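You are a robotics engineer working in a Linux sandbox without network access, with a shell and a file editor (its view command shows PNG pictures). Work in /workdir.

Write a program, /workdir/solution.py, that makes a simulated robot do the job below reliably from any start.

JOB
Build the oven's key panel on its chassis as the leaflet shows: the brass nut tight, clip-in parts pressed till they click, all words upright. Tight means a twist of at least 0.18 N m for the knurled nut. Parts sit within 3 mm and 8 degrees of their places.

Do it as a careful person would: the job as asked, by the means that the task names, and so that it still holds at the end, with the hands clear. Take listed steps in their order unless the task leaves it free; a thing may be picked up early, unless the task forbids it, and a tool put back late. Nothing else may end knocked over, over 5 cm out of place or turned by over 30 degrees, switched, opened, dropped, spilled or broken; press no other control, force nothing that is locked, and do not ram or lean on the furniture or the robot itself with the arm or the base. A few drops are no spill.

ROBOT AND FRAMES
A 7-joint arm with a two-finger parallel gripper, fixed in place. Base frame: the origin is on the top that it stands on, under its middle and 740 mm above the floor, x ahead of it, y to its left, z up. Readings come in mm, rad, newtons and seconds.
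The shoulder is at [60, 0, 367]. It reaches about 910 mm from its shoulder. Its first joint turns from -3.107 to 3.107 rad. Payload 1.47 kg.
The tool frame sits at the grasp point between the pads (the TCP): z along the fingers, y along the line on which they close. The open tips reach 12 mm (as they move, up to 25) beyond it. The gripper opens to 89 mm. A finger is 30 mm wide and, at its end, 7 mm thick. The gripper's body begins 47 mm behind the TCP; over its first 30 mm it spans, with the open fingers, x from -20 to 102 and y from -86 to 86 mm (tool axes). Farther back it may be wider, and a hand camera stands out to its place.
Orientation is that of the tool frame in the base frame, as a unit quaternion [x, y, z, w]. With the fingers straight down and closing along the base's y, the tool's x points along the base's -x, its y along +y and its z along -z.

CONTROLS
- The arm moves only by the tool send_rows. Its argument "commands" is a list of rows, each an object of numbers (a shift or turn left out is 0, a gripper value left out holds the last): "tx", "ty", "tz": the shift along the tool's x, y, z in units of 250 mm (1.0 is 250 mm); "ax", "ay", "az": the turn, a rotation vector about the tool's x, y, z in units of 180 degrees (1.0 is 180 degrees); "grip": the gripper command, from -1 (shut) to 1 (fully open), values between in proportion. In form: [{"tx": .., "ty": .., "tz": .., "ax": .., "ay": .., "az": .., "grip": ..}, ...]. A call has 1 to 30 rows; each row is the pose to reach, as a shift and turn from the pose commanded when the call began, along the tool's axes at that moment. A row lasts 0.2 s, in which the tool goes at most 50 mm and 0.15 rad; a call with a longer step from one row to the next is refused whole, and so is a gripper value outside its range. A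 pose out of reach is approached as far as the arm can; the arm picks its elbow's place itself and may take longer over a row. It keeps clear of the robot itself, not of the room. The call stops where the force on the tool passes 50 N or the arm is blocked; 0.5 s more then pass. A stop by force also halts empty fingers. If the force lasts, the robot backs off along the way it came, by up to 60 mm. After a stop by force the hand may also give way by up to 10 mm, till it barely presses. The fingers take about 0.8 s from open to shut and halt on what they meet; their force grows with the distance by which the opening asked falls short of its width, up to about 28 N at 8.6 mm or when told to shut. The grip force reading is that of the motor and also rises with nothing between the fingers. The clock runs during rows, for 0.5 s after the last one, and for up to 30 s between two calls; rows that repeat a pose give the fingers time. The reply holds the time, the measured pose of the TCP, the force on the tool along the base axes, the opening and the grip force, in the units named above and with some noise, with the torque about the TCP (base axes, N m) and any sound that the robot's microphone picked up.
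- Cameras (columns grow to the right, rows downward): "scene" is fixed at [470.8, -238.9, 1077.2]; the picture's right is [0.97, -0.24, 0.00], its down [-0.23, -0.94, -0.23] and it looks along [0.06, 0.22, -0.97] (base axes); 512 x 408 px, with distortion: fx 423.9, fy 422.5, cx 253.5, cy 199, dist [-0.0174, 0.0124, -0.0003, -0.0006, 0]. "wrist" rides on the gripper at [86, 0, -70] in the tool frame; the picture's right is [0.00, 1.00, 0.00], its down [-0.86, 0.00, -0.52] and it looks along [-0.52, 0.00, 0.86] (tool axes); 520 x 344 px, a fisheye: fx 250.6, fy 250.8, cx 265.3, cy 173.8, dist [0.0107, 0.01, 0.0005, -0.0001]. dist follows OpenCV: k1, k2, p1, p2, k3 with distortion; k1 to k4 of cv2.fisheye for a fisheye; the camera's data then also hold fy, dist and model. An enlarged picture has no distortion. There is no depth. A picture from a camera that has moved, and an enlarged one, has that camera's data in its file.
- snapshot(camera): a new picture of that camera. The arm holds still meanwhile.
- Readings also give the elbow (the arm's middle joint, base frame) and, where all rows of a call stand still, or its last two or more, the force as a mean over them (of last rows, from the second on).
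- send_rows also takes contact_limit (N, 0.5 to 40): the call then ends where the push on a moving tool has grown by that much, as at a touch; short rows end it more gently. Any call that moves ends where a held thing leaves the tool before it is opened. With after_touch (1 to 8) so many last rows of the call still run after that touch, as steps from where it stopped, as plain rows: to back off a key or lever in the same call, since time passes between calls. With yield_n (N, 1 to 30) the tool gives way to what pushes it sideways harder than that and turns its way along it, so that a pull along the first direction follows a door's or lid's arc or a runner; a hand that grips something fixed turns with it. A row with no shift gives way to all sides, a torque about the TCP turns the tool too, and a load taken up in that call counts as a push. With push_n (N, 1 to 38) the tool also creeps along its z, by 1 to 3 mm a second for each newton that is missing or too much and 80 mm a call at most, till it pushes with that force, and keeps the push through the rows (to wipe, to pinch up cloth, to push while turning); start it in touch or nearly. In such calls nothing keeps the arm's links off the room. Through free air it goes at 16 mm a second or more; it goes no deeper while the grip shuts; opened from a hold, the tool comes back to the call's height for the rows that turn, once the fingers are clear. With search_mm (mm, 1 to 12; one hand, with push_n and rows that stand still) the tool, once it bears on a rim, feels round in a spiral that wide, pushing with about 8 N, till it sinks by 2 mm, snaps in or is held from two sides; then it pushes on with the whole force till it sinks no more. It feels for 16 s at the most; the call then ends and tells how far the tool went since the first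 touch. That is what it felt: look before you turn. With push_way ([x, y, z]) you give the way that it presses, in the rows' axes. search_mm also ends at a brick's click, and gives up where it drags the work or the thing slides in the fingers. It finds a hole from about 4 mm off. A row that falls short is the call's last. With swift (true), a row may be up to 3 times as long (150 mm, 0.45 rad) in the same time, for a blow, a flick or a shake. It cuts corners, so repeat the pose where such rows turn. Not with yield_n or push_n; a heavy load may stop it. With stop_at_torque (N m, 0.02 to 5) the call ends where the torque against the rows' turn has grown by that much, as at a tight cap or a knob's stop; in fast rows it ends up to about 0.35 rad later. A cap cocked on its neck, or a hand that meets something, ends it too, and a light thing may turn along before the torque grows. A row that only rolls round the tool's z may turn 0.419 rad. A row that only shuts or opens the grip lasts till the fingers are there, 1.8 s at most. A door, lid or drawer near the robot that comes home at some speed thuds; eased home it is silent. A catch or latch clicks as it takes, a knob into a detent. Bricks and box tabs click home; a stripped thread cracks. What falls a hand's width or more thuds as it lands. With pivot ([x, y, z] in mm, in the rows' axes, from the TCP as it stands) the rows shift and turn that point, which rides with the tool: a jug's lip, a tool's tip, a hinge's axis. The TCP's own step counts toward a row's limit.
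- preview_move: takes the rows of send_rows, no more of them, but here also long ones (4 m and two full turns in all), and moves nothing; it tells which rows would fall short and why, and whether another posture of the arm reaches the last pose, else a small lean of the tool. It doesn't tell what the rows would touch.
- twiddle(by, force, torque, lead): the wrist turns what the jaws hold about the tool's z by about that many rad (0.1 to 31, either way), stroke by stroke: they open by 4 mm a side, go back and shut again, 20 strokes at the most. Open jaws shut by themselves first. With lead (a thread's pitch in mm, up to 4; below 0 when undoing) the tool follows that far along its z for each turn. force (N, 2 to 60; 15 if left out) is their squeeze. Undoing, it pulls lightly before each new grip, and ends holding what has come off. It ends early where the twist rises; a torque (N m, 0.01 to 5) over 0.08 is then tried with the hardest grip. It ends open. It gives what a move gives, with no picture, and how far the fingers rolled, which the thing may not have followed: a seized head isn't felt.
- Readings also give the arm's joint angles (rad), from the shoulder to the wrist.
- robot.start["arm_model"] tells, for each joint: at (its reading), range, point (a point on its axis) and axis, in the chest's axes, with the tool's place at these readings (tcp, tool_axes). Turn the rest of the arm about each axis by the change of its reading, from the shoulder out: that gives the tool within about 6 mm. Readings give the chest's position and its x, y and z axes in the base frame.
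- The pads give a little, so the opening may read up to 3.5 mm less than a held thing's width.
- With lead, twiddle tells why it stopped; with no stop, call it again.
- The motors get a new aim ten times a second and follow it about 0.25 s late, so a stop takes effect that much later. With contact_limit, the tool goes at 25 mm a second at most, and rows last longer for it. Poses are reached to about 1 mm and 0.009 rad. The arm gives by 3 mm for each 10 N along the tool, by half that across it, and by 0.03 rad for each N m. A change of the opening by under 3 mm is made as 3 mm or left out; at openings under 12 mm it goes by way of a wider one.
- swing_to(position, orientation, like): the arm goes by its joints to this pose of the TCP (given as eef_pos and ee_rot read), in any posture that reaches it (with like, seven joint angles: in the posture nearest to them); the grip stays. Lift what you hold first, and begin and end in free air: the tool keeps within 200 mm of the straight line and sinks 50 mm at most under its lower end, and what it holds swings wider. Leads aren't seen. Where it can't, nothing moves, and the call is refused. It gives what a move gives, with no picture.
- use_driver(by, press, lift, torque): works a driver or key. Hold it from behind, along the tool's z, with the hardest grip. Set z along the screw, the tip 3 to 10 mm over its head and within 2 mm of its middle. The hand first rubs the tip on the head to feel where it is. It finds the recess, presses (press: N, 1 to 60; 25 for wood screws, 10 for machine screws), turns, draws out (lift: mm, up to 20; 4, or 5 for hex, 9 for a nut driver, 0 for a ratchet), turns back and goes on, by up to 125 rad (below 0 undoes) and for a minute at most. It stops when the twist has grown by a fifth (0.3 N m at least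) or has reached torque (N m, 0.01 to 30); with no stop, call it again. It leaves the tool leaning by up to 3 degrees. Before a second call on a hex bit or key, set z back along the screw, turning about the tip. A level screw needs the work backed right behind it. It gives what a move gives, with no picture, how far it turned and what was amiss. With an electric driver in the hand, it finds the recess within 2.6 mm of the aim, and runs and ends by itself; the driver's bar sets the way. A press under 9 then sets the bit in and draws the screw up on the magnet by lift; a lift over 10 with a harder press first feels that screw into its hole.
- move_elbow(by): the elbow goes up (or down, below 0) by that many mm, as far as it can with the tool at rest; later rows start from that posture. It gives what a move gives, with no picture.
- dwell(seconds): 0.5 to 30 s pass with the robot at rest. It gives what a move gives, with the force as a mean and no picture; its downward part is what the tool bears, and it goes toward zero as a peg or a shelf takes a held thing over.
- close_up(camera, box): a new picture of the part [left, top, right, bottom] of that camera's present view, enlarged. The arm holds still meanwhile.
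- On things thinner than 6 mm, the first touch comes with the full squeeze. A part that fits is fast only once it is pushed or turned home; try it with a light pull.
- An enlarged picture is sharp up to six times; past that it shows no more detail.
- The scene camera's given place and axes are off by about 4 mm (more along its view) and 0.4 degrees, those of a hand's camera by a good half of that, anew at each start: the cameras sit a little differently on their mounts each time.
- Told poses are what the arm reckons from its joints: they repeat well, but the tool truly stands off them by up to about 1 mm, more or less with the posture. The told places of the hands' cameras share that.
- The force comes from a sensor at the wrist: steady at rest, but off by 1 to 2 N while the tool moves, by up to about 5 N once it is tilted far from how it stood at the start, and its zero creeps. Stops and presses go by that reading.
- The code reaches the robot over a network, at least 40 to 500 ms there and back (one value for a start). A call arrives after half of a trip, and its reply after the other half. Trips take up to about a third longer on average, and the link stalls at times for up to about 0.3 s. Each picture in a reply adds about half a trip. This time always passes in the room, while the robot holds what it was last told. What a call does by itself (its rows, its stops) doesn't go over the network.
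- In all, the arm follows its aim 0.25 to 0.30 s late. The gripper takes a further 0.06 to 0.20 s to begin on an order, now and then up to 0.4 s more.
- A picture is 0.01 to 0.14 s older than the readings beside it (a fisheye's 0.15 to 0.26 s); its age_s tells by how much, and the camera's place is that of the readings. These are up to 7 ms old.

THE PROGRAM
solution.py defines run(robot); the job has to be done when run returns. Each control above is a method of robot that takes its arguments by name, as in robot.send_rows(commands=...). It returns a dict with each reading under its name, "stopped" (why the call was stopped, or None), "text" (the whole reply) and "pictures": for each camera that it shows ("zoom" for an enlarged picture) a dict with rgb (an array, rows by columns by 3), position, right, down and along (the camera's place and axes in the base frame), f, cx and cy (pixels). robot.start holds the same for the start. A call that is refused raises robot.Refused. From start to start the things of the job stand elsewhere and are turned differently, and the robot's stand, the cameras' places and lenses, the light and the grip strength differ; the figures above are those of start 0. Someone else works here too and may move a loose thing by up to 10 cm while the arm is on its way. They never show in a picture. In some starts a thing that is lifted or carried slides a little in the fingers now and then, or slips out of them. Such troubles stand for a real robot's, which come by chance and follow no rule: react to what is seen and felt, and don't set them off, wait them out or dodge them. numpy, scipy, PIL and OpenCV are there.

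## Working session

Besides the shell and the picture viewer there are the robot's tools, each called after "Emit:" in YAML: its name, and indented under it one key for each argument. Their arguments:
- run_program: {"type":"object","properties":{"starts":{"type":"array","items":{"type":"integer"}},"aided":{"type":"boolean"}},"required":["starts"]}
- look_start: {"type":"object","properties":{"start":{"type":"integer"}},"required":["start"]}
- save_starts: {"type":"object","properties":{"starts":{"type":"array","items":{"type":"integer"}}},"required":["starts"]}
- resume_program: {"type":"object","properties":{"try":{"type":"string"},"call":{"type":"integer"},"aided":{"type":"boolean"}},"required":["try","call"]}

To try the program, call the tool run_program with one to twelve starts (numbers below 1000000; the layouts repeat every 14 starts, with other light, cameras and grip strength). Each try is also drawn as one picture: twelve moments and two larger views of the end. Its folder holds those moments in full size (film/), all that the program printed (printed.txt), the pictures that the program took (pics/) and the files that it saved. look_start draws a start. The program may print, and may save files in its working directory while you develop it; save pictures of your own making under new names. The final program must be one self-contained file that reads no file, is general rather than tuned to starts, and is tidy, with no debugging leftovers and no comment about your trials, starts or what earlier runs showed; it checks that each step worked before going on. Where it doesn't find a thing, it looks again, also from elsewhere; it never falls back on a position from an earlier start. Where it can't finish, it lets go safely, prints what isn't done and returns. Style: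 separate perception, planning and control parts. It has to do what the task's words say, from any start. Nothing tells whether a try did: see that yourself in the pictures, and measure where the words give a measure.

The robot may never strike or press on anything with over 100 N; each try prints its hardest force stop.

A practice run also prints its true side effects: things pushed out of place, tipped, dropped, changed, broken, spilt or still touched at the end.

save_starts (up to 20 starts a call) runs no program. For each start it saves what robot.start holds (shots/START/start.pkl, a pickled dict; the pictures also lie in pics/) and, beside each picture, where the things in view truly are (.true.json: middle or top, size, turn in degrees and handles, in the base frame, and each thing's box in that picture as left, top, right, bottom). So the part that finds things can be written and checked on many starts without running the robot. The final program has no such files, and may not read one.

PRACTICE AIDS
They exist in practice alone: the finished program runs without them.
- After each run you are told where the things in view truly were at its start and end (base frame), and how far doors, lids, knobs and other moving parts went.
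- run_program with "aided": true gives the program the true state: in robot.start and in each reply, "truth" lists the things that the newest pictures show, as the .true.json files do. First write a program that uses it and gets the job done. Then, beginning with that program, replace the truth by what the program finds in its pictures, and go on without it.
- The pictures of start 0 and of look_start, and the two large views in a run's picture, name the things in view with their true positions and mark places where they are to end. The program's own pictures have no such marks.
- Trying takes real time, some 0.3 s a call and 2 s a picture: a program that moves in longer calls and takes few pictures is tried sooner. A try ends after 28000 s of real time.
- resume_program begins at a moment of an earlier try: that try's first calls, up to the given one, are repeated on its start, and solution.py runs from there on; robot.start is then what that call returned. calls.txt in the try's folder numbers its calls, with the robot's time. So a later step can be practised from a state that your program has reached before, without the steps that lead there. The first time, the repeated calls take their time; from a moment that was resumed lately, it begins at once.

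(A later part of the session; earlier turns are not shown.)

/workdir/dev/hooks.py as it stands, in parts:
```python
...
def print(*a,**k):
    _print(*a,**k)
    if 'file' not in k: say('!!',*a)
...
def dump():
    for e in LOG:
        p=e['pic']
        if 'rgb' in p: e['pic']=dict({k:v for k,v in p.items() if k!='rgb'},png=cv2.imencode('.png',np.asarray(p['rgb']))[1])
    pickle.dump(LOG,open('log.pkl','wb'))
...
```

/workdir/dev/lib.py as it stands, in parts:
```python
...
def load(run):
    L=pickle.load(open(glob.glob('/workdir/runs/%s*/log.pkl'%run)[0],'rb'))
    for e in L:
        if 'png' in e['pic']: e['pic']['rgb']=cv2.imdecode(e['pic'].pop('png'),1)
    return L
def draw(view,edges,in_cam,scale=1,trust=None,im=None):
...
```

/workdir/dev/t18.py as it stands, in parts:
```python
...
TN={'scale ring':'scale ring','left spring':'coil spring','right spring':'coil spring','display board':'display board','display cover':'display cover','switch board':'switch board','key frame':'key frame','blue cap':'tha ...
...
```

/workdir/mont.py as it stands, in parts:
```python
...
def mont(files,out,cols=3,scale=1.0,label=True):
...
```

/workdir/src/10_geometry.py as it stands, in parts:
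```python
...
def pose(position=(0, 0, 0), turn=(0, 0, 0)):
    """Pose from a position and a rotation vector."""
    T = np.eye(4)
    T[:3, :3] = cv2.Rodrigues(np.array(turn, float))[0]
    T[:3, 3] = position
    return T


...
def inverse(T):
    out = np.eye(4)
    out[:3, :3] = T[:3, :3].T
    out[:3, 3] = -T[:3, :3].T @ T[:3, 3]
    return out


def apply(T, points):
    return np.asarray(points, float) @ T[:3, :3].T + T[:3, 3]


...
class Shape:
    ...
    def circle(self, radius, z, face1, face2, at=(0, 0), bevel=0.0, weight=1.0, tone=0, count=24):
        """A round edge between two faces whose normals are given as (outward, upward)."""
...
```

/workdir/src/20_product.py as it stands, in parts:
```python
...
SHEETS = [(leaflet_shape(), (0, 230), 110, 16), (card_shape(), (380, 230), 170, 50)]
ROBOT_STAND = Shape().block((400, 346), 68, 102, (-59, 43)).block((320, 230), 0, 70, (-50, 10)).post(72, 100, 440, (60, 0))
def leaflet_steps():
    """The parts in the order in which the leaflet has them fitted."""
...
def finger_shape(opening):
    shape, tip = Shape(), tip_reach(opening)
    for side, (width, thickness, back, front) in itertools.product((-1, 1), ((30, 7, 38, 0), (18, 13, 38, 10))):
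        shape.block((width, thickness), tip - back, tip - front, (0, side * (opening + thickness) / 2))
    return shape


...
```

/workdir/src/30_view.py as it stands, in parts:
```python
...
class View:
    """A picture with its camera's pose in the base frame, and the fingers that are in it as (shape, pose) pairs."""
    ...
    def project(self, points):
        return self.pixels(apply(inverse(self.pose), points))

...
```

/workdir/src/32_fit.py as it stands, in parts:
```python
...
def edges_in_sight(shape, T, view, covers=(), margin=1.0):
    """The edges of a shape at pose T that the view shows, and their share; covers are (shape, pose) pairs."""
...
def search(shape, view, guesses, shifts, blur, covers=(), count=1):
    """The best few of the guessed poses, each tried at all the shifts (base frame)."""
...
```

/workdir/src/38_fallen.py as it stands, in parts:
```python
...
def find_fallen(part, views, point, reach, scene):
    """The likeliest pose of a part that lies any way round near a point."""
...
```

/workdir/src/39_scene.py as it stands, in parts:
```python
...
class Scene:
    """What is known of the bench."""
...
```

Emit:
run_program:
  starts: [42,44,45,48,51,53]
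  aided: true

```text
start 42: the program ran to its end; ended at 773 s after 484 calls; force stops 0; side effects: none; picture: runs/020_start42/film.png
truly, at the start (base frame, mm): scale ring middle [666.0, -140.0, 4.0], turned -133.0 degrees; coil spring middle [357.0, 104.0, 7.0], turned -128.0 degrees; coil spring middle [382.0, -185.0, 7.0], turned 143.0 degrees; display board middle [437.0, 72.0, 8.0], turned 54.0 degrees; display cover middle [278.0, 84.0, 10.0], turned 118.0 degrees; switch board middle [224.0, -107.0, 6.0], turned 50.0 degrees; key frame middle [359.0, -79.0, 9.0], turned 104.0 degrees; thaw key cap middle [649.0, -8.0, 8.0], turned -150.0 degrees; power key cap middle [627.0, 183.0, 8.0], turned 52.0 degrees; timer key cap middle [784.0, 49.0, 8.0], turned -6.0 degrees; minus key cap middle [717.0, 50.0, 8.0], turned 141.0 degrees; plate key cap middle [437.0, -48.0, 8.0], turned -118.0 degrees; plus key cap middle [471.0, -68.0, 8.0], turned -94.0 degrees; round beeper middle [465.0, 4.0, 7.0], turned -56.0 degrees; knurled nut middle [774.0, -69.0, 5.0], turned -44.0 degrees; timer knob middle [748.0, 166.0, 11.0], turned -39.0 degrees
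truly, at the end (base frame, mm): scale ring middle [352.0, -29.0, 4.0], turned -116.0 degrees; coil spring middle [356.0, 66.0, 7.0], turned 13.0 degrees; coil spring middle [404.0, 9.0, 5.0], turned -179.0 degrees; display board middle [692.0, -8.0, 11.0], turned -81.0 degrees; display cover middle [466.0, 77.0, 24.0], turned 147.0 degrees; switch board middle [572.0, 12.0, 30.0], turned 78.0 degrees; key frame middle [489.0, -79.0, 27.0], turned 0.0 degrees; thaw key cap middle [676.0, -42.0, 7.0], turned -162.0 degrees; power key cap middle [432.0, -82.0, 8.0], turned 140.0 degrees; timer key cap middle [657.0, 83.0, 8.0], turned 140.0 degrees; minus key cap middle [540.0, 30.0, 35.0], turned 85.0 degrees; plate key cap middle [437.0, -48.0, 8.0], turned -118.0 degrees; plus key cap middle [681.0, 54.0, 7.0], turned 124.0 degrees; round beeper middle [639.0, -11.0, 7.0], turned -91.0 degrees; knurled nut middle [637.0, 43.0, 5.0], turned 116.0 degrees; timer knob middle [364.0, 17.0, 11.0], turned -142.0 degrees
blue cap it is not where it was seen
purple cap it is not where it was seen

start 44: the program ran to its end; ended at 717 s after 463 calls; force stops 0; side effects: none; picture: runs/020_start44/film.png
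truly, at the start (base frame, mm): scale ring middle [778.0, 80.0, 4.0], turned -127.0 degrees; coil spring middle [592.0, -25.0, 7.0], turned 79.0 degrees; coil spring middle [265.0, -105.0, 7.0], turned -132.0 degrees; display board middle [482.0, 227.0, 8.0], turned 178.0 degrees; display cover middle [286.0, 65.0, 10.0], turned 6.0 degrees; switch board middle [240.0, 167.0, 6.0], turned 166.0 degrees; key frame middle [192.0, -24.0, 9.0], turned 30.0 degrees; thaw key cap middle [611.0, 153.0, 8.0], turned -15.0 degrees; power key cap middle [351.0, 142.0, 8.0], turned -144.0 degrees; timer key cap middle [637.0, -87.0, 8.0], turned 142.0 degrees; minus key cap middle [621.0, 23.0, 8.0], turned 112.0 degrees; plate key cap middle [760.0, 190.0, 8.0], turned 144.0 degrees; plus key cap middle [583.0, 71.0, 8.0], turned 140.0 degrees; round beeper middle [423.0, 17.0, 7.0], turned -10.0 degrees; knurled nut middle [772.0, -70.0, 5.0], turned 146.0 degrees; timer knob middle [678.0, 232.0, 11.0], turned 163.0 degrees
truly, at the end (base frame, mm): 
black cap no way to take it was found
yellow cap the arm was stopped on its way: the held thing left the tool; the commanded pose is now the measured one
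orange cap it is not where it was seen
START key the jaws did not get it

start 45: the program ran to its end; ended at 800 s after 527 calls; force stops 1, the hardest at 50 N; side effects: none; picture: runs/020_start45/film.png
truly, at the start (base frame, mm): scale ring middle [636.0, 56.0, 4.0], turned -14.0 degrees; coil spring middle [330.0, 130.0, 7.0], turned -94.0 degrees; coil spring middle [528.0, 102.0, 7.0], turned -89.0 degrees; display board middle [167.0, -26.0, 8.0], turned -180.0 degrees; display cover middle [157.0, 258.0, 10.0], turned -77.0 degrees; switch board middle [162.0, 120.0, 6.0], turned -134.0 degrees; key frame middle [277.0, 253.0, 9.0], turned -63.0 degrees; thaw key cap middle [352.0, 198.0, 8.0], turned 34.0 degrees; power key cap middle [735.0, 52.0, 8.0], turned 42.0 degrees; timer key cap middle [605.0, 211.0, 8.0], turned -92.0 degrees; minus key cap middle [681.0, 183.0, 8.0], turned 17.0 degrees; plate key cap middle [438.0, 308.0, 8.0], turned -106.0 degrees; plus key cap middle [747.0, 160.0, 8.0], turned 15.0 degrees; round beeper middle [234.0, -45.0, 7.0], turned -156.0 degrees; knurled nut middle [754.0, 274.0, 5.0], turned -170.0 degrees; timer knob middle [574.0, -55.0, 11.0], turned -117.0 degrees
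truly, at the end (base frame, mm): scale ring middle [349.0, 70.0, 4.0], turned 176.0 degrees; coil spring middle [558.0, 203.0, 7.0], turned -45.0 degrees; coil spring middle [440.0, 188.0, 29.0], turned 60.0 degrees; display board middle [168.0, -23.0, 8.0], turned -178.0 degrees; display cover middle [370.0, 106.0, 25.0], turned 152.0 degrees; switch board middle [544.0, 48.0, 6.0], turned 89.0 degrees; key frame middle [357.0, 191.0, 18.0], turned 98.0 degrees; thaw key cap middle [586.0, 140.0, 8.0], turned 121.0 degrees; power key cap middle [531.0, 158.0, 7.0], turned 102.0 degrees; timer key cap middle [636.0, 201.0, 8.0], turned 163.0 degrees; minus key cap middle [287.0, 0.0, 8.0], turned 42.0 degrees; plate key cap middle [599.0, 7.0, 8.0], turned -23.0 degrees; plus key cap middle [309.0, 135.0, 7.0], turned -19.0 degrees; round beeper middle [320.0, -34.0, 7.0], turned -167.0 degrees; knurled nut middle [119.0, 40.0, 5.0], turned -48.0 degrees; timer knob middle [593.0, 170.0, 11.0], turned -115.0 degrees
display board the jaws did not get it
beeper the arm was stopped on its way: the force on the tool passed its limit at 50 N (the readings are from after the stop); the commanded pose is now the measured one

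start 48: the program ran to its end; ended at 855 s after 528 calls; force stops 0; side effects: kp knob on the floor; picture: runs/020_start48/film.png
truly, at the start (base frame, mm): scale ring middle [598.0, -28.0, 4.0], turned 61.0 degrees; coil spring middle [324.0, 43.0, 7.0], turned 176.0 degrees; coil spring middle [173.0, 48.0, 7.0], turned -152.0 degrees; display board middle [457.0, 285.0, 8.0], turned 177.0 degrees; display cover middle [189.0, 179.0, 10.0], turned -135.0 degrees; switch board middle [301.0, 190.0, 6.0], turned 156.0 degrees; key frame middle [312.0, -29.0, 9.0], turned -148.0 degrees; thaw key cap middle [688.0, 110.0, 8.0], turned -44.0 degrees; power key cap middle [804.0, 299.0, 8.0], turned -93.0 degrees; timer key cap middle [599.0, 197.0, 8.0], turned -18.0 degrees; minus key cap middle [707.0, 56.0, 8.0], turned -112.0 degrees; plate key cap middle [804.0, 206.0, 8.0], turned -155.0 degrees; plus key cap middle [760.0, 97.0, 8.0], turned -129.0 degrees; round beeper middle [403.0, -80.0, 7.0], turned -180.0 degrees; knurled nut middle [559.0, 271.0, 5.0], turned 4.0 degrees; timer knob middle [708.0, 200.0, 11.0], turned -31.0 degrees
truly, at the end (base frame, mm): scale ring middle [411.0, 208.0, 12.0], turned 173.0 degrees; coil spring middle [527.0, 122.0, 29.0], turned -164.0 degrees; coil spring middle [384.0, 193.0, 7.0], turned 5.0 degrees; display board middle [594.0, 57.0, 14.0], turned 11.0 degrees; display cover middle [607.0, 260.0, 10.0], turned -41.0 degrees; switch board middle [400.0, -18.0, 8.0], turned -120.0 degrees; key frame middle [528.0, 27.0, 36.0], turned -148.0 degrees; thaw key cap middle [689.0, 96.0, 8.0], turned -152.0 degrees; power key cap middle [363.0, 38.0, 7.0], turned -61.0 degrees; timer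 key cap middle [410.0, 64.0, 8.0], turned -180.0 degrees; minus key cap middle [457.0, 69.0, 31.0], turned 179.0 degrees; plate key cap middle [674.0, 153.0, 10.0], turned 15.0 degrees; plus key cap middle [642.0, 122.0, 10.0], turned 140.0 degrees; round beeper middle [652.0, 150.0, 7.0], turned 110.0 degrees; knurled nut middle [489.0, 212.0, 32.0], turned 112.0 degrees; timer knob middle [780.0, -245.0, -729.0], turned -45.0 degrees
purple cap the arm was stopped on its way: the held thing left the tool; the commanded pose is now the measured one

start 51: the program ran to its end; ended at 746 s after 471 calls; force stops 0; side effects: none; picture: runs/020_start51/film.png
truly, at the start (base frame, mm): scale ring middle [742.0, 180.0, 4.0], turned 160.0 degrees; coil spring middle [214.0, 212.0, 7.0], turned -117.0 degrees; coil spring middle [294.0, 61.0, 7.0], turned 71.0 degrees; display board middle [380.0, 216.0, 8.0], turned -18.0 degrees; display cover middle [242.0, 291.0, 10.0], turned 14.0 degrees; switch board middle [413.0, 124.0, 6.0], turned 55.0 degrees; key frame middle [285.0, 162.0, 9.0], turned -99.0 degrees; thaw key cap middle [774.0, -23.0, 8.0], turned 48.0 degrees; power key cap middle [436.0, -42.0, 8.0], turned -42.0 degrees; timer key cap middle [568.0, -47.0, 8.0], turned -71.0 degrees; minus key cap middle [813.0, 27.0, 8.0], turned 88.0 degrees; plate key cap middle [772.0, 301.0, 8.0], turned 168.0 degrees; plus key cap middle [726.0, -9.0, 8.0], turned -169.0 degrees; round beeper middle [489.0, 269.0, 7.0], turned 169.0 degrees; knurled nut middle [821.0, 167.0, 5.0], turned -43.0 degrees; timer knob middle [741.0, 55.0, 11.0], turned -76.0 degrees
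truly, at the end (base frame, mm): scale ring middle [695.0, 80.0, 4.0], turned -39.0 degrees; coil spring middle [558.0, 37.0, 35.0], turned 107.0 degrees; coil spring middle [464.0, -49.0, 5.0], turned -2.0 degrees; display board middle [417.0, 103.0, 8.0], turned -4.0 degrees; display cover middle [711.0, 155.0, 10.0], turned -24.0 degrees; switch board middle [355.0, 74.0, 6.0], turned 1.0 degrees; key frame middle [393.0, 196.0, 9.0], turned -133.0 degrees; thaw key cap middle [582.0, 111.0, 31.0], turned -9.0 degrees; power key cap middle [430.0, -48.0, 8.0], turned -44.0 degrees; timer key cap middle [630.0, 153.0, 8.0], turned -85.0 degrees; minus key cap middle [559.0, 101.0, 34.0], turned 114.0 degrees; plate key cap middle [639.0, 13.0, 8.0], turned 4.0 degrees; plus key cap middle [726.0, -9.0, 8.0], turned -169.0 degrees; round beeper middle [337.0, 231.0, 7.0], turned -133.0 degrees; knurled nut middle [439.0, 181.0, 13.0], turned -75.0 degrees; timer knob middle [438.0, -30.0, 19.0], turned 135.0 degrees
orange cap no way to take it was found
START key it is not where it was seen
black cap the jaws did not get it

start 53: the program ran to its end; ended at 863 s after 540 calls; force stops 0; side effects: none; picture: runs/020_start53/film.png
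truly, at the start (base frame, mm): scale ring middle [853.0, -190.0, 4.0], turned 0.0 degrees; coil spring middle [224.0, -150.0, 7.0], turned -128.0 degrees; coil spring middle [189.0, -288.0, 7.0], turned 120.0 degrees; display board middle [91.0, -253.0, 8.0], turned -109.0 degrees; display cover middle [272.0, -92.0, 10.0], turned -171.0 degrees; switch board middle [418.0, -373.0, 6.0], turned 82.0 degrees; key frame middle [267.0, -211.0, 9.0], turned -175.0 degrees; thaw key cap middle [784.0, -299.0, 8.0], turned -22.0 degrees; power key cap middle [700.0, -266.0, 8.0], turned -84.0 degrees; timer key cap middle [469.0, -24.0, 8.0], turned -151.0 degrees; minus key cap middle [664.0, -53.0, 8.0], turned 83.0 degrees; plate key cap middle [529.0, -132.0, 8.0], turned 89.0 degrees; plus key cap middle [703.0, -159.0, 8.0], turned -92.0 degrees; round beeper middle [672.0, -329.0, 7.0], turned 57.0 degrees; knurled nut middle [791.0, -248.0, 5.0], turned -97.0 degrees; timer knob middle [584.0, -163.0, 11.0], turned -135.0 degrees
truly, at the end (base frame, mm): scale ring middle [581.0, -131.0, 4.0], turned -53.0 degrees; coil spring middle [577.0, -292.0, 7.0], turned -106.0 degrees; display board middle [575.0, -193.0, 8.0], turned 60.0 degrees; display cover middle [671.0, -260.0, 17.0], turned 121.0 degrees; switch board middle [579.0, -88.0, 7.0], turned 152.0 degrees; key frame middle [380.0, -246.0, 27.0], turned -2.0 degrees; power key cap middle [697.0, -322.0, 10.0], turned 117.0 degrees; timer key cap middle [543.0, -169.0, 8.0], turned 62.0 degrees; minus key cap middle [548.0, -230.0, 7.0], turned 165.0 degrees; plate key cap middle [587.0, -221.0, 8.0], turned -115.0 degrees; plus key cap middle [697.0, -274.0, 7.0], turned -105.0 degrees; round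 beeper middle [687.0, -243.0, 7.0], turned -36.0 degrees; knurled nut middle [663.0, -132.0, 5.0], turned 37.0 degrees; timer knob middle [590.0, -251.0, 11.0], turned -139.0 degrees; stop key cap middle [610.0, -229.0, 9.0], turned 112.0 degrees; open button middle [534.0, -145.0, 17.0], turned -162.0 degrees
```

```bash
cd /workdir && cat > dev/mkhunts.py <<'E'
exec(open('/workdir/dev/t18.py').read().split("if __name__")[0])
H=[]
for run in sorted(glob.glob('/workdir/runs/0[12][0-9]_*')):
    if run.split('/')[-1][:3]<'019': continue
    L=pickle.load(open(run+'/log.pkl','rb'))
    for i,e in enumerate(L):
        if 'hunt' in e:
            h=e['hunt']; es=L[i+1-h['n']:i+1]
            c=[t for x in es for t in x['truth'] or [] if t['name']==TN[h['part']]]
            t=min(c,key=lambda t:np.linalg.norm(np.array(t['centre'])-h['point'])) if c else None
            H.append(dict(h,run=run[-11:],i=i,truth=t,es=es))
pickle.dump(H,open('/workdir/dev/hunts.pkl','wb')); print(len(H))
E
python3 dev/mkhunts.py; cat > dev/t26.py <<'E'
exec(open('/workdir/dev/t18.py').read().split("if __name__")[0])
import time,re
cv2.setNumThreads(1)
parts=leaflet_steps(); P={p.name:p for p in parts}
H=pickle.load(open('/workdir/dev/hunts.pkl','rb'))
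def case(h):
    e=h['es'][-1]; views=[View(dict(x['pic'],rgb=cv2.imdecode(x['pic']['png'],1)),x['corr'],[(finger_shape(x['o']),x['tool'])]) for x in h['es']]
    sc=Scene(e['chassis'],e['table'],-224.0,list(zip([ROBOT_STAND]+[s[0] for s in SHEETS],e['fix'])),{P[k]:T for k,T in e['loose'].items()},[P[k] for k in e['fitted']])
    return P[h['part']],views,sc
def verdict(h,part,s):
    t=h['truth']; c=apply(s.pose,part.body.centre); tilt=np.degrees(np.arccos(np.clip(s.pose[2,2],-1,1)))
    if t is None or np.linalg.norm((t['centre']-h['point'])[:2])>h['reach']+10: return 'absent',0,tilt
    err=np.linalg.norm(c-t['centre']); dt=abs(tilt-t['tilt'])
    if part.body.either_end: dt=min(dt,abs(180-tilt-t['tilt']))
    return ('ok' if err<2.6 and dt<9 else 'BAD'),err,tilt
if __name__=='__main__':
  out={}
  for k,h in enumerate(H):
    if k%2!=int(sys.argv[1]) or (len(sys.argv)>2 and not re.search(sys.argv[2],'#%d %s %s'%(k,h['run'],h['part']))): continue
    part,views,sc=case(h); t0=time.time(); s=find_fallen(part,views,h['point'],h['reach'],sc); v,err,tilt=verdict(h,part,s); t=h['truth']
    print('#%d'%k,h['run'],h['part'],v,'q %.2f'%s.quality,'err %.1f tilt %.0f'%(err,tilt),'true',t and (t['tilt'],t['centre'][2]),'%.0fs'%(time.time()-t0),flush=True)
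    out[k]=s.pose; pickle.dump(out,open('/tmp/found%s.pkl'%sys.argv[1],'wb'))
E
export OMP_NUM_THREADS=1 OPENBLAS_NUM_THREADS=1; (timeout 570 python3 dev/t26.py 0 > /tmp/a.txt 2>&1 & timeout 570 python3 dev/t26.py 1 > /tmp/b.txt 2>&1; wait; cat /tmp/a.txt /tmp/b.txt | sort -k3)
```

```text
109
#37 020_start44 OPEN key absent q 0.23 err 0.0 tilt 163 true None 6s
#102 020_start53 OPEN key absent q 0.30 err 0.0 tilt 129 true None 6s
#56 020_start48 OPEN key absent q 0.32 err 0.0 tilt 134 true None 6s
#40 020_start45 OPEN key absent q 0.85 err 0.0 tilt 11 true None 6s
#83 020_start51 OPEN key absent q 0.90 err 0.0 tilt 31 true None 6s
#22 020_start42 OPEN key absent q 1.01 err 0.0 tilt 2 true None 6s
#69 020_start48 START key absent q 0.89 err 0.0 tilt 0 true None 6s
#9 020_start42 START key absent q 0.89 err 0.0 tilt 89 true None 6s
#103 020_start53 START key absent q 0.90 err 0.0 tilt 1 true None 6s
#46 020_start45 START key ok q 0.85 err 1.6 tilt 91 true (90, 8.0) 6s
#58 020_start48 STOP key absent q 0.86 err 0.0 tilt 0 true None 6s
#91 020_start53 STOP key absent q 0.90 err 0.0 tilt 1 true None 6s
#17 020_start42 STOP key absent q 0.91 err 0.0 tilt 1 true None 7s
#77 020_start51 STOP key absent q 0.91 err 0.0 tilt 20 true None 6s
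#26 020_start44 STOP key ok q 0.38 err 2.0 tilt 179 true (180, 9.0) 6s
#42 020_start45 STOP key ok q 0.80 err 1.1 tilt 1 true (0, 9.0) 6s
#8 020_start42 beeper absent q 0.13 err 0.0 tilt 145 true (180, 7.0) 4s
#35 020_start44 beeper absent q 0.62 err 0.0 tilt 91 true None 5s
#88 020_start51 beeper ok q 0.48 err 0.5 tilt 92 true (90, 7.0) 4s
#70 020_start48 beeper ok q 0.57 err 0.3 tilt 178 true (180, 7.0) 4s
#107 020_start53 beeper ok q 0.82 err 0.7 tilt 89 true (90, 7.0) 4s
#43 020_start45 black cap absent q 0.28 err 0.0 tilt 114 true (90, 7.0) 7s
#100 020_start53 black cap absent q 0.35 err 0.0 tilt 31 true (90, 7.0) 7s
#0 019_start43 black cap ok q 0.81 err 1.5 tilt 2 true (0, 8.0) 6s
#65 020_start48 black cap ok q 0.82 err 0.5 tilt 90 true (90, 10.0) 7s
#15 020_start42 black cap ok q 0.84 err 0.9 tilt 88 true (90, 7.0) 7s
#24 020_start44 blue cap absent q 0.06 err 0.0 tilt 55 true (90, 7.0) 7s
#98 020_start53 blue cap absent q 0.25 err 0.0 tilt 125 true (90, 7.0) 7s
#81 020_start51 blue cap ok q 0.72 err 0.7 tilt 91 true (90, 31.0) 7s
#44 020_start45 blue cap ok q 0.86 err 1.6 tilt 2 true (0, 8.0) 7s
#71 020_start48 blue cap ok q 0.88 err 0.5 tilt 0 true (0, 8.0) 7s
#59 020_start48 display board BAD q 0.03 err 84.5 tilt 109 true (15, 14.0) 6s
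#80 020_start51 display board BAD q 0.18 err 67.9 tilt 136 true (0, 8.0) 6s
#25 020_start44 display board BAD q 0.55 err 4.7 tilt 1 true (0, 8.0) 7s
#18 020_start42 display board absent q 0.22 err 0.0 tilt 49 true (26, 11.0) 6s
#106 020_start53 display board ok q 0.40 err 1.1 tilt 179 true (180, 8.0) 6s
#55 020_start45 display cover BAD q 0.29 err 14.4 tilt 13 true (20, 25.0) 6s
#108 020_start53 display cover BAD q 0.30 err 11.8 tilt 12 true (19, 17.0) 6s
#72 020_start48 display cover BAD q 0.36 err 5.5 tilt 36 true (180, 10.0) 6s
#78 020_start51 display cover BAD q 0.46 err 9.4 tilt 0 true (0, 10.0) 6s
#32 020_start44 display cover absent q 0.24 err 0.0 tilt 59 true None 6s
#21 020_start42 display cover ok q 0.78 err 1.4 tilt 19 true (19, 24.0) 6s
#5 019_start50 key frame BAD q 0.21 err 19.0 tilt 38 true (0, 9.0) 6s
#2 019_start50 key frame BAD q 0.23 err 34.2 tilt 70 true (0, 9.0) 5s
#52 020_start45 key frame BAD q 0.25 err 24.6 tilt 34 true (19, 18.0) 6s
#1 019_start50 key frame BAD q 0.26 err 22.4 tilt 60 true (0, 9.0) 6s
#68 020_start48 key frame BAD q 0.35 err 5.3 tilt 23 true (6, 36.0) 6s
#20 020_start42 key frame BAD q 0.54 err 7.3 tilt 25 true (25, 27.0) 7s
#3 019_start50 key frame absent q 0.21 err 0.0 tilt 66 true (0, 9.0) 6s
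#4 019_start50 key frame absent q 0.26 err 0.0 tilt 51 true (0, 9.0) 6s
#36 020_start44 key frame absent q 0.33 err 0.0 tilt 15 true None 6s
#76 020_start51 key frame ok q 0.77 err 1.1 tilt 6 true (6, 22.0) 6s
#6 019_start50 key frame ok q 0.80 err 1.4 tilt 0 true (0, 9.0) 6s
#96 020_start53 key frame ok q 0.84 err 1.1 tilt 22 true (22, 27.0) 6s
#84 020_start51 knurled nut absent q 0.16 err 0.0 tilt 50 true (90, 13.0) 3s
#48 020_start45 knurled nut absent q 0.17 err 0.0 tilt 50 true (180, 5.0) 3s
#33 020_start44 knurled nut absent q 0.26 err 0.0 tilt 9 true None 3s
#63 020_start48 knurled nut ok q 0.68 err 0.1 tilt 15 true (15, 32.0) 3s
#93 020_start53 knurled nut ok q 0.75 err 0.3 tilt 0 true (0, 5.0) 3s
#19 020_start42 knurled nut ok q 0.76 err 1.0 tilt 0 true (0, 5.0) 3s
#101 020_start53 left spring BAD q 0.45 err 7.0 tilt 147 true (90, 29.0) 7s
#61 020_start48 left spring BAD q 0.67 err 6.0 tilt 87 true (90, 29.0) 8s
#31 020_start44 left spring absent q 0.52 err 0.0 tilt 21 true (180, 19.0) 8s
#87 020_start51 left spring ok q 0.60 err 1.7 tilt 92 true (90, 5.0) 8s
#41 020_start45 left spring ok q 0.74 err 1.6 tilt 2 true (0, 7.0) 7s
#16 020_start42 left spring ok q 0.82 err 1.2 tilt 2 true (0, 7.0) 7s
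#54 020_start45 orange cap BAD q 0.33 err 2.7 tilt 31 true (90, 7.0) 7s
#94 020_start53 orange cap absent q 0.05 err 0.0 tilt 14 true (90, 10.0) 7s
#62 020_start48 orange cap ok q 0.64 err 0.5 tilt 90 true (90, 7.0) 7s
#13 020_start42 orange cap ok q 0.80 err 1.4 tilt 1 true (0, 8.0) 7s
#85 020_start51 purple cap BAD q 0.43 err 5.7 tilt 25 true (0, 8.0) 7s
#38 020_start44 purple cap absent q 0.06 err 0.0 tilt 120 true None 7s
#99 020_start53 purple cap ok q 0.59 err 1.2 tilt 180 true (180, 8.0) 7s
#45 020_start45 purple cap ok q 0.82 err 1.1 tilt 2 true (0, 8.0) 7s
#82 020_start51 right spring BAD q 0.50 err 3.1 tilt 78 true (82, 35.0) 8s
#12 020_start42 right spring BAD q 0.68 err 0.9 tilt 77 true (90, 5.0) 7s
#28 020_start44 right spring BAD q 0.69 err 3.6 tilt 17 true (180, 19.0) 8s
#51 020_start45 right spring ok q 0.72 err 1.6 tilt 90 true (90, 29.0) 8s
#66 020_start48 right spring ok q 0.80 err 0.9 tilt 4 true (180, 7.0) 7s
#105 020_start53 right spring ok q 0.83 err 0.7 tilt 1 true (180, 7.0) 8s
#57 020_start48 scale ring BAD q 0.17 err 89.7 tilt 100 true (23, 12.0) 3s
#27 020_start44 scale ring BAD q 0.26 err 133.1 tilt 80 true (66, 47.0) 3s
#75 020_start51 scale ring ok q 0.62 err 0.8 tilt 0 true (0, 4.0) 3s
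#23 020_start42 scale ring ok q 0.69 err 0.7 tilt 0 true (0, 4.0) 3s
#95 020_start53 scale ring ok q 0.70 err 1.3 tilt 0 true (0, 4.0) 3s
#50 020_start45 scale ring ok q 0.71 err 1.2 tilt 1 true (0, 4.0) 3s
#97 020_start53 switch board BAD q 0.07 err 113.2 tilt 38 true (5, 7.0) 6s
#7 020_start42 switch board BAD q 0.18 err 105.5 tilt 65 true (0, 30.0) 6s
#79 020_start51 switch board BAD q 0.18 err 30.5 tilt 62 true (180, 6.0) 6s
#30 020_start44 switch board BAD q 0.19 err 23.4 tilt 131 true (172, 32.0) 6s
#60 020_start48 switch board BAD q 0.26 err 27.9 tilt 76 true (17, 8.0) 6s
#47 020_start45 switch board BAD q 0.28 err 24.5 tilt 91 true (21, 9.0) 6s
#74 020_start51 timer knob BAD q 0.37 err 4.0 tilt 44 true (90, 19.0) 3s
#39 020_start45 timer knob BAD q 0.38 err 3.9 tilt 50 true (180, 11.0) 3s
#73 020_start48 timer knob absent q 0.22 err 0.0 tilt 11 true (180, -729.0) 3s
#29 020_start44 timer knob absent q 0.33 err 0.0 tilt 54 true (90, 18.0) 3s
#90 020_start53 timer knob ok q 0.72 err 1.5 tilt 1 true (0, 11.0) 3s
#11 020_start42 timer knob ok q 0.74 err 1.4 tilt 0 true (0, 11.0) 3s
#53 020_start45 white cap absent q 0.21 err 0.0 tilt 150 true (180, 8.0) 7s
#34 020_start44 white cap absent q 0.69 err 0.0 tilt 20 true None 7s
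#89 020_start51 white cap ok q 0.87 err 0.7 tilt 90 true (90, 34.0) 7s
#67 020_start48 white cap ok q 0.90 err 0.6 tilt 90 true (90, 31.0) 7s
#104 020_start53 white cap ok q 0.90 err 0.7 tilt 90 true (90, 7.0) 7s
#14 020_start42 white cap ok q 0.92 err 0.7 tilt 93 true (92, 35.0) 7s
#92 020_start53 yellow cap absent q 0.12 err 0.0 tilt 132 true (0, 8.0) 7s
#10 020_start42 yellow cap absent q 0.12 err 0.0 tilt 134 true (180, 8.0) 7s
#49 020_start45 yellow cap ok q 0.81 err 1.5 tilt 3 true (0, 8.0) 7s
#86 020_start51 yellow cap ok q 0.90 err 0.9 tilt 2 true (0, 8.0) 7s
#64 020_start48 yellow cap ok q 0.99 err 0.3 tilt 1 true (0, 8.0) 7s
```

```bash
cd /workdir && grep -n -B12 -A2 -E "^!! (display board|beeper)" runs/020_start45/trace.txt | cut -c1-200;  grep -n -B8 -A1 -E "^!! START key" runs/020_start44/trace.txt | cut -c1-200
```

```text
68- 64 dwell     go/rest t=97.1 p=[628.4, 149.9, 127.3] F=[0.0, 0.2, 0.3] T=[-0.01, 0.02, -0.01] o=88.9 g=0 
69- 65 close_up #20 experiment/hunt timer knob
70-  truth timer knob [664.92 149.12  18.  ] {'name': 'timer knob', 'centre': [593.0, 170.0, 11.0], 'size': [37.0, 37.0, 21.0], 'yaw': -115.0, 'tilt': 180, 'foot_top_z': [0.0, 21.0]}
71- 66 send_rows experiment/take t=99.6 p=[628.4, 149.6, 128.5] F=[-0.2, 0.4, 0.0] T=[-0.05, -0.02, -0.02] o=38.2 g=0 
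72- 67 swing_to  travel/swing t=103.6 p=[189.8, -26.7, 160.9] F=[-0.2, 0.6, 0.2] T=[-0.08, -0.05, 0.03] o=38.2 g=0 
73- 68 swing_to  travel/swing t=104.8 p=[190.2, -26.4, 100.6] F=[0.1, 0.1, 0.2] T=[-0.01, -0.01, 0.01] o=38.2 g=0 
74- 69 send_rows experiment/take t=106.2 p=[173.9, -26.9, 55.3] F=[0.4, 0.4, -0.2] T=[-0.05, 0.06, 0.02] o=38.2 g=0 
75- 70 close_up #21 take/sight display board
76-  sight display board  q 0.64 True [-0.35  0.4 ] 0.1 at [166.8  -26.18   0.03]
77-grasp display board direct False cost 10.9 open 38 [-0.91  0.49  0.96  2.68  2.5  -0.65 -2.47]
78- 71 send_rows take/close_on t=108.1 p=[167.9, -26.6, 39.2] F=[-0.4, 0.6, 0.0] T=[-0.09, -0.06, 0.02] o=38.2 g=0 ["out of reach, approached as far as the arm can: row 5 (row 5: the arm would meet th
79- 72 send_rows take/close_on t=108.9 p=[167.9, -26.7, 39.3] F=[-0.2, 0.5, 0.1] T=[-0.07, -0.03, 0.02] o=38.2 g=0 
80:!! display board the jaws did not get it
81- 73 send_rows experiment/withdraw t=110.3 p=[193.2, -26.0, 110.1] F=[-0.1, 0.8, 0.3] T=[-0.1, -0.04, 0.03] o=38.2 g=0 
82- 74 swing_to  travel/swing t=114.2 p=[352.9, 23.6, 98.0] F=[-0.1, 0.2, 0.3] T=[-0.02, 0.0, 0.0] o=38.2 g=0 
--
228-205 send_rows experiment/take t=305.7 p=[485.6, 136.3, 128.4] F=[-0.2, 0.2, -0.4] T=[-0.01, -0.03, -0.01] o=24.1 g=0 
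229-206 swing_to  travel/swing t=309.2 p=[252.7, -26.8, 100.9] F=[0.1, 0.3, 0.0] T=[-0.04, 0.02, 0.01] o=24.1 g=0 
230-207 send_rows experiment/take t=310.6 p=[240.4, -38.4, 55.8] F=[0.1, 0.5, -0.1] T=[-0.06, 0.02, 0.01] o=24.1 g=0 
231-208 close_up #50 take/sight beeper
232-  sight beeper  q 0.69 True [-0.8  -0.21] 0.0 at [232.69 -46.23  -0.05]
233-grasp beeper direct False cost 8.1 open 24 [ 0.02 -0.13  0.    2.98 -0.44  0.59 -0.36]
234-209 send_rows take/close_on t=312.7 p=[233.5, -45.2, 30.7] F=[-0.2, 0.0, -0.4] T=[-0.02, -0.01, 0.0] o=24.1 g=0 
235-210 send_rows take/close_on t=313.9 p=[233.5, -45.2, 30.6] F=[-0.1, 0.0, -0.5] T=[-0.02, 0.0, 0.0] o=14.0 g=28 
236-211 send_rows take/close_on t=314.9 p=[233.6, -45.3, 46.3] F=[-0.2, 0.5, -0.3] T=[-0.07, -0.01, 0.02] o=14.0 g=28 
237-212 send_rows experiment/withdraw t=316.4 p=[233.5, -45.4, 120.6] F=[0.4, 0.3, 0.3] T=[-0.04, 0.04, -0.02] o=14.0 g=28 
238-213 REFUSED travel/swing swing_to was refused: it found no way there; nothing moved
239-214 swing_to  travel/swing t=318.3 p=[189.6, -42.6, 38.2] F=[-0.7, 0.0, 6.3] T=[0.07, 0.03, 0.03] o=14.0 g=28 STOP ['stops so far: 1, the hardest at 50 N', 'stopped: the force on the tool passed i
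240:!! beeper the arm was stopped on its way: the force on the tool passed its limit at 50 N (the readings are from after the stop); the commanded pose is now the measured one
241-215 send_rows experiment/withdraw t=320.8 p=[190.1, -42.1, 112.6] F=[-0.2, 0.0, 0.0] T=[0.01, -0.02, 0.0] o=14.0 g=27 ['stops so far: 1, the hardest at 50 N']
242-  carry None [ 0.11 -0.51 -0.72  3.16 -0.5   0.74 -0.93]
452-405 send_rows experiment/take t=623.8 p=[376.4, 82.4, 127.8] F=[0.1, 0.3, 0.1] T=[-0.05, 0.03, -0.03] o=25.7 g=0 
453-406 swing_to  travel/swing t=626.3 p=[377.3, 33.1, 109.3] F=[0.5, 0.3, 0.0] T=[-0.05, 0.08, -0.02] o=25.7 g=0 
454-407 send_rows experiment/take t=627.7 p=[377.1, 33.1, 61.5] F=[0.2, 0.0, 0.2] T=[-0.01, 0.04, -0.02] o=25.7 g=0 
455-408 close_up #87 take/sight START key
456-  sight START key  q 0.54 True [-4.27 -3.23] 0.3 at [373.12  33.46   0.01]
457-grasp START key direct False cost 6.1 open 26 [ 0.11  0.03  0.    2.8  -0.    0.31 -1.32]
458-409 send_rows take/close_on t=629.6 p=[373.7, 33.2, 45.8] F=[0.1, 0.1, 0.2] T=[-0.02, 0.04, -0.02] o=25.7 g=0 STOP 
459-410 send_rows take/close_on t=630.4 p=[373.8, 33.2, 45.8] F=[0.3, 0.2, -0.2] T=[-0.03, 0.05, -0.03] o=25.7 g=0 
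460:!! START key the jaws did not get it
461-411 send_rows experiment/withdraw t=632.0 p=[372.6, 33.6, 120.8] F=[0.3, 0.2, 0.0] T=[-0.04, 0.06, -0.02] o=25.7 g=0 
```

```bash
cd /workdir && cat > dev/t27.py <<'E'
exec(open('/workdir/dev/t26.py').read().split("if __name__=='__main__':\n  out")[0])
F={}
for f in glob.glob('/tmp/found?.pkl'): F.update(pickle.load(open(f,'rb')))
ims=[]; nv=int(sys.argv[2])
for k in map(int,sys.argv[1].split(',')):
    h=H[k]; part,views,sc=case(h)
    for v in views[:nv]:
        im=draw(v,edges_in_sight(part.body.shape,F[k],v)[0],inverse(v.pose)@F[k])
        if h['truth']: cv2.circle(im,tuple(int(x) for x in v.project(np.array(h['truth']['centre'],float))),4,(0,0,255),-1)
        cv2.putText(im,'%d %s'%(k,part.name),(3,16),0,0.55,(0,255,255),1); ims.append(im)
mont(ims,'v/a.png',int(sys.argv[3]),float(sys.argv[4]))
E
python3 dev/t27.py 7,80,25,78,72,39,74,57,54,85,61,101 2 6 0.6
```

```text
(no output)
```

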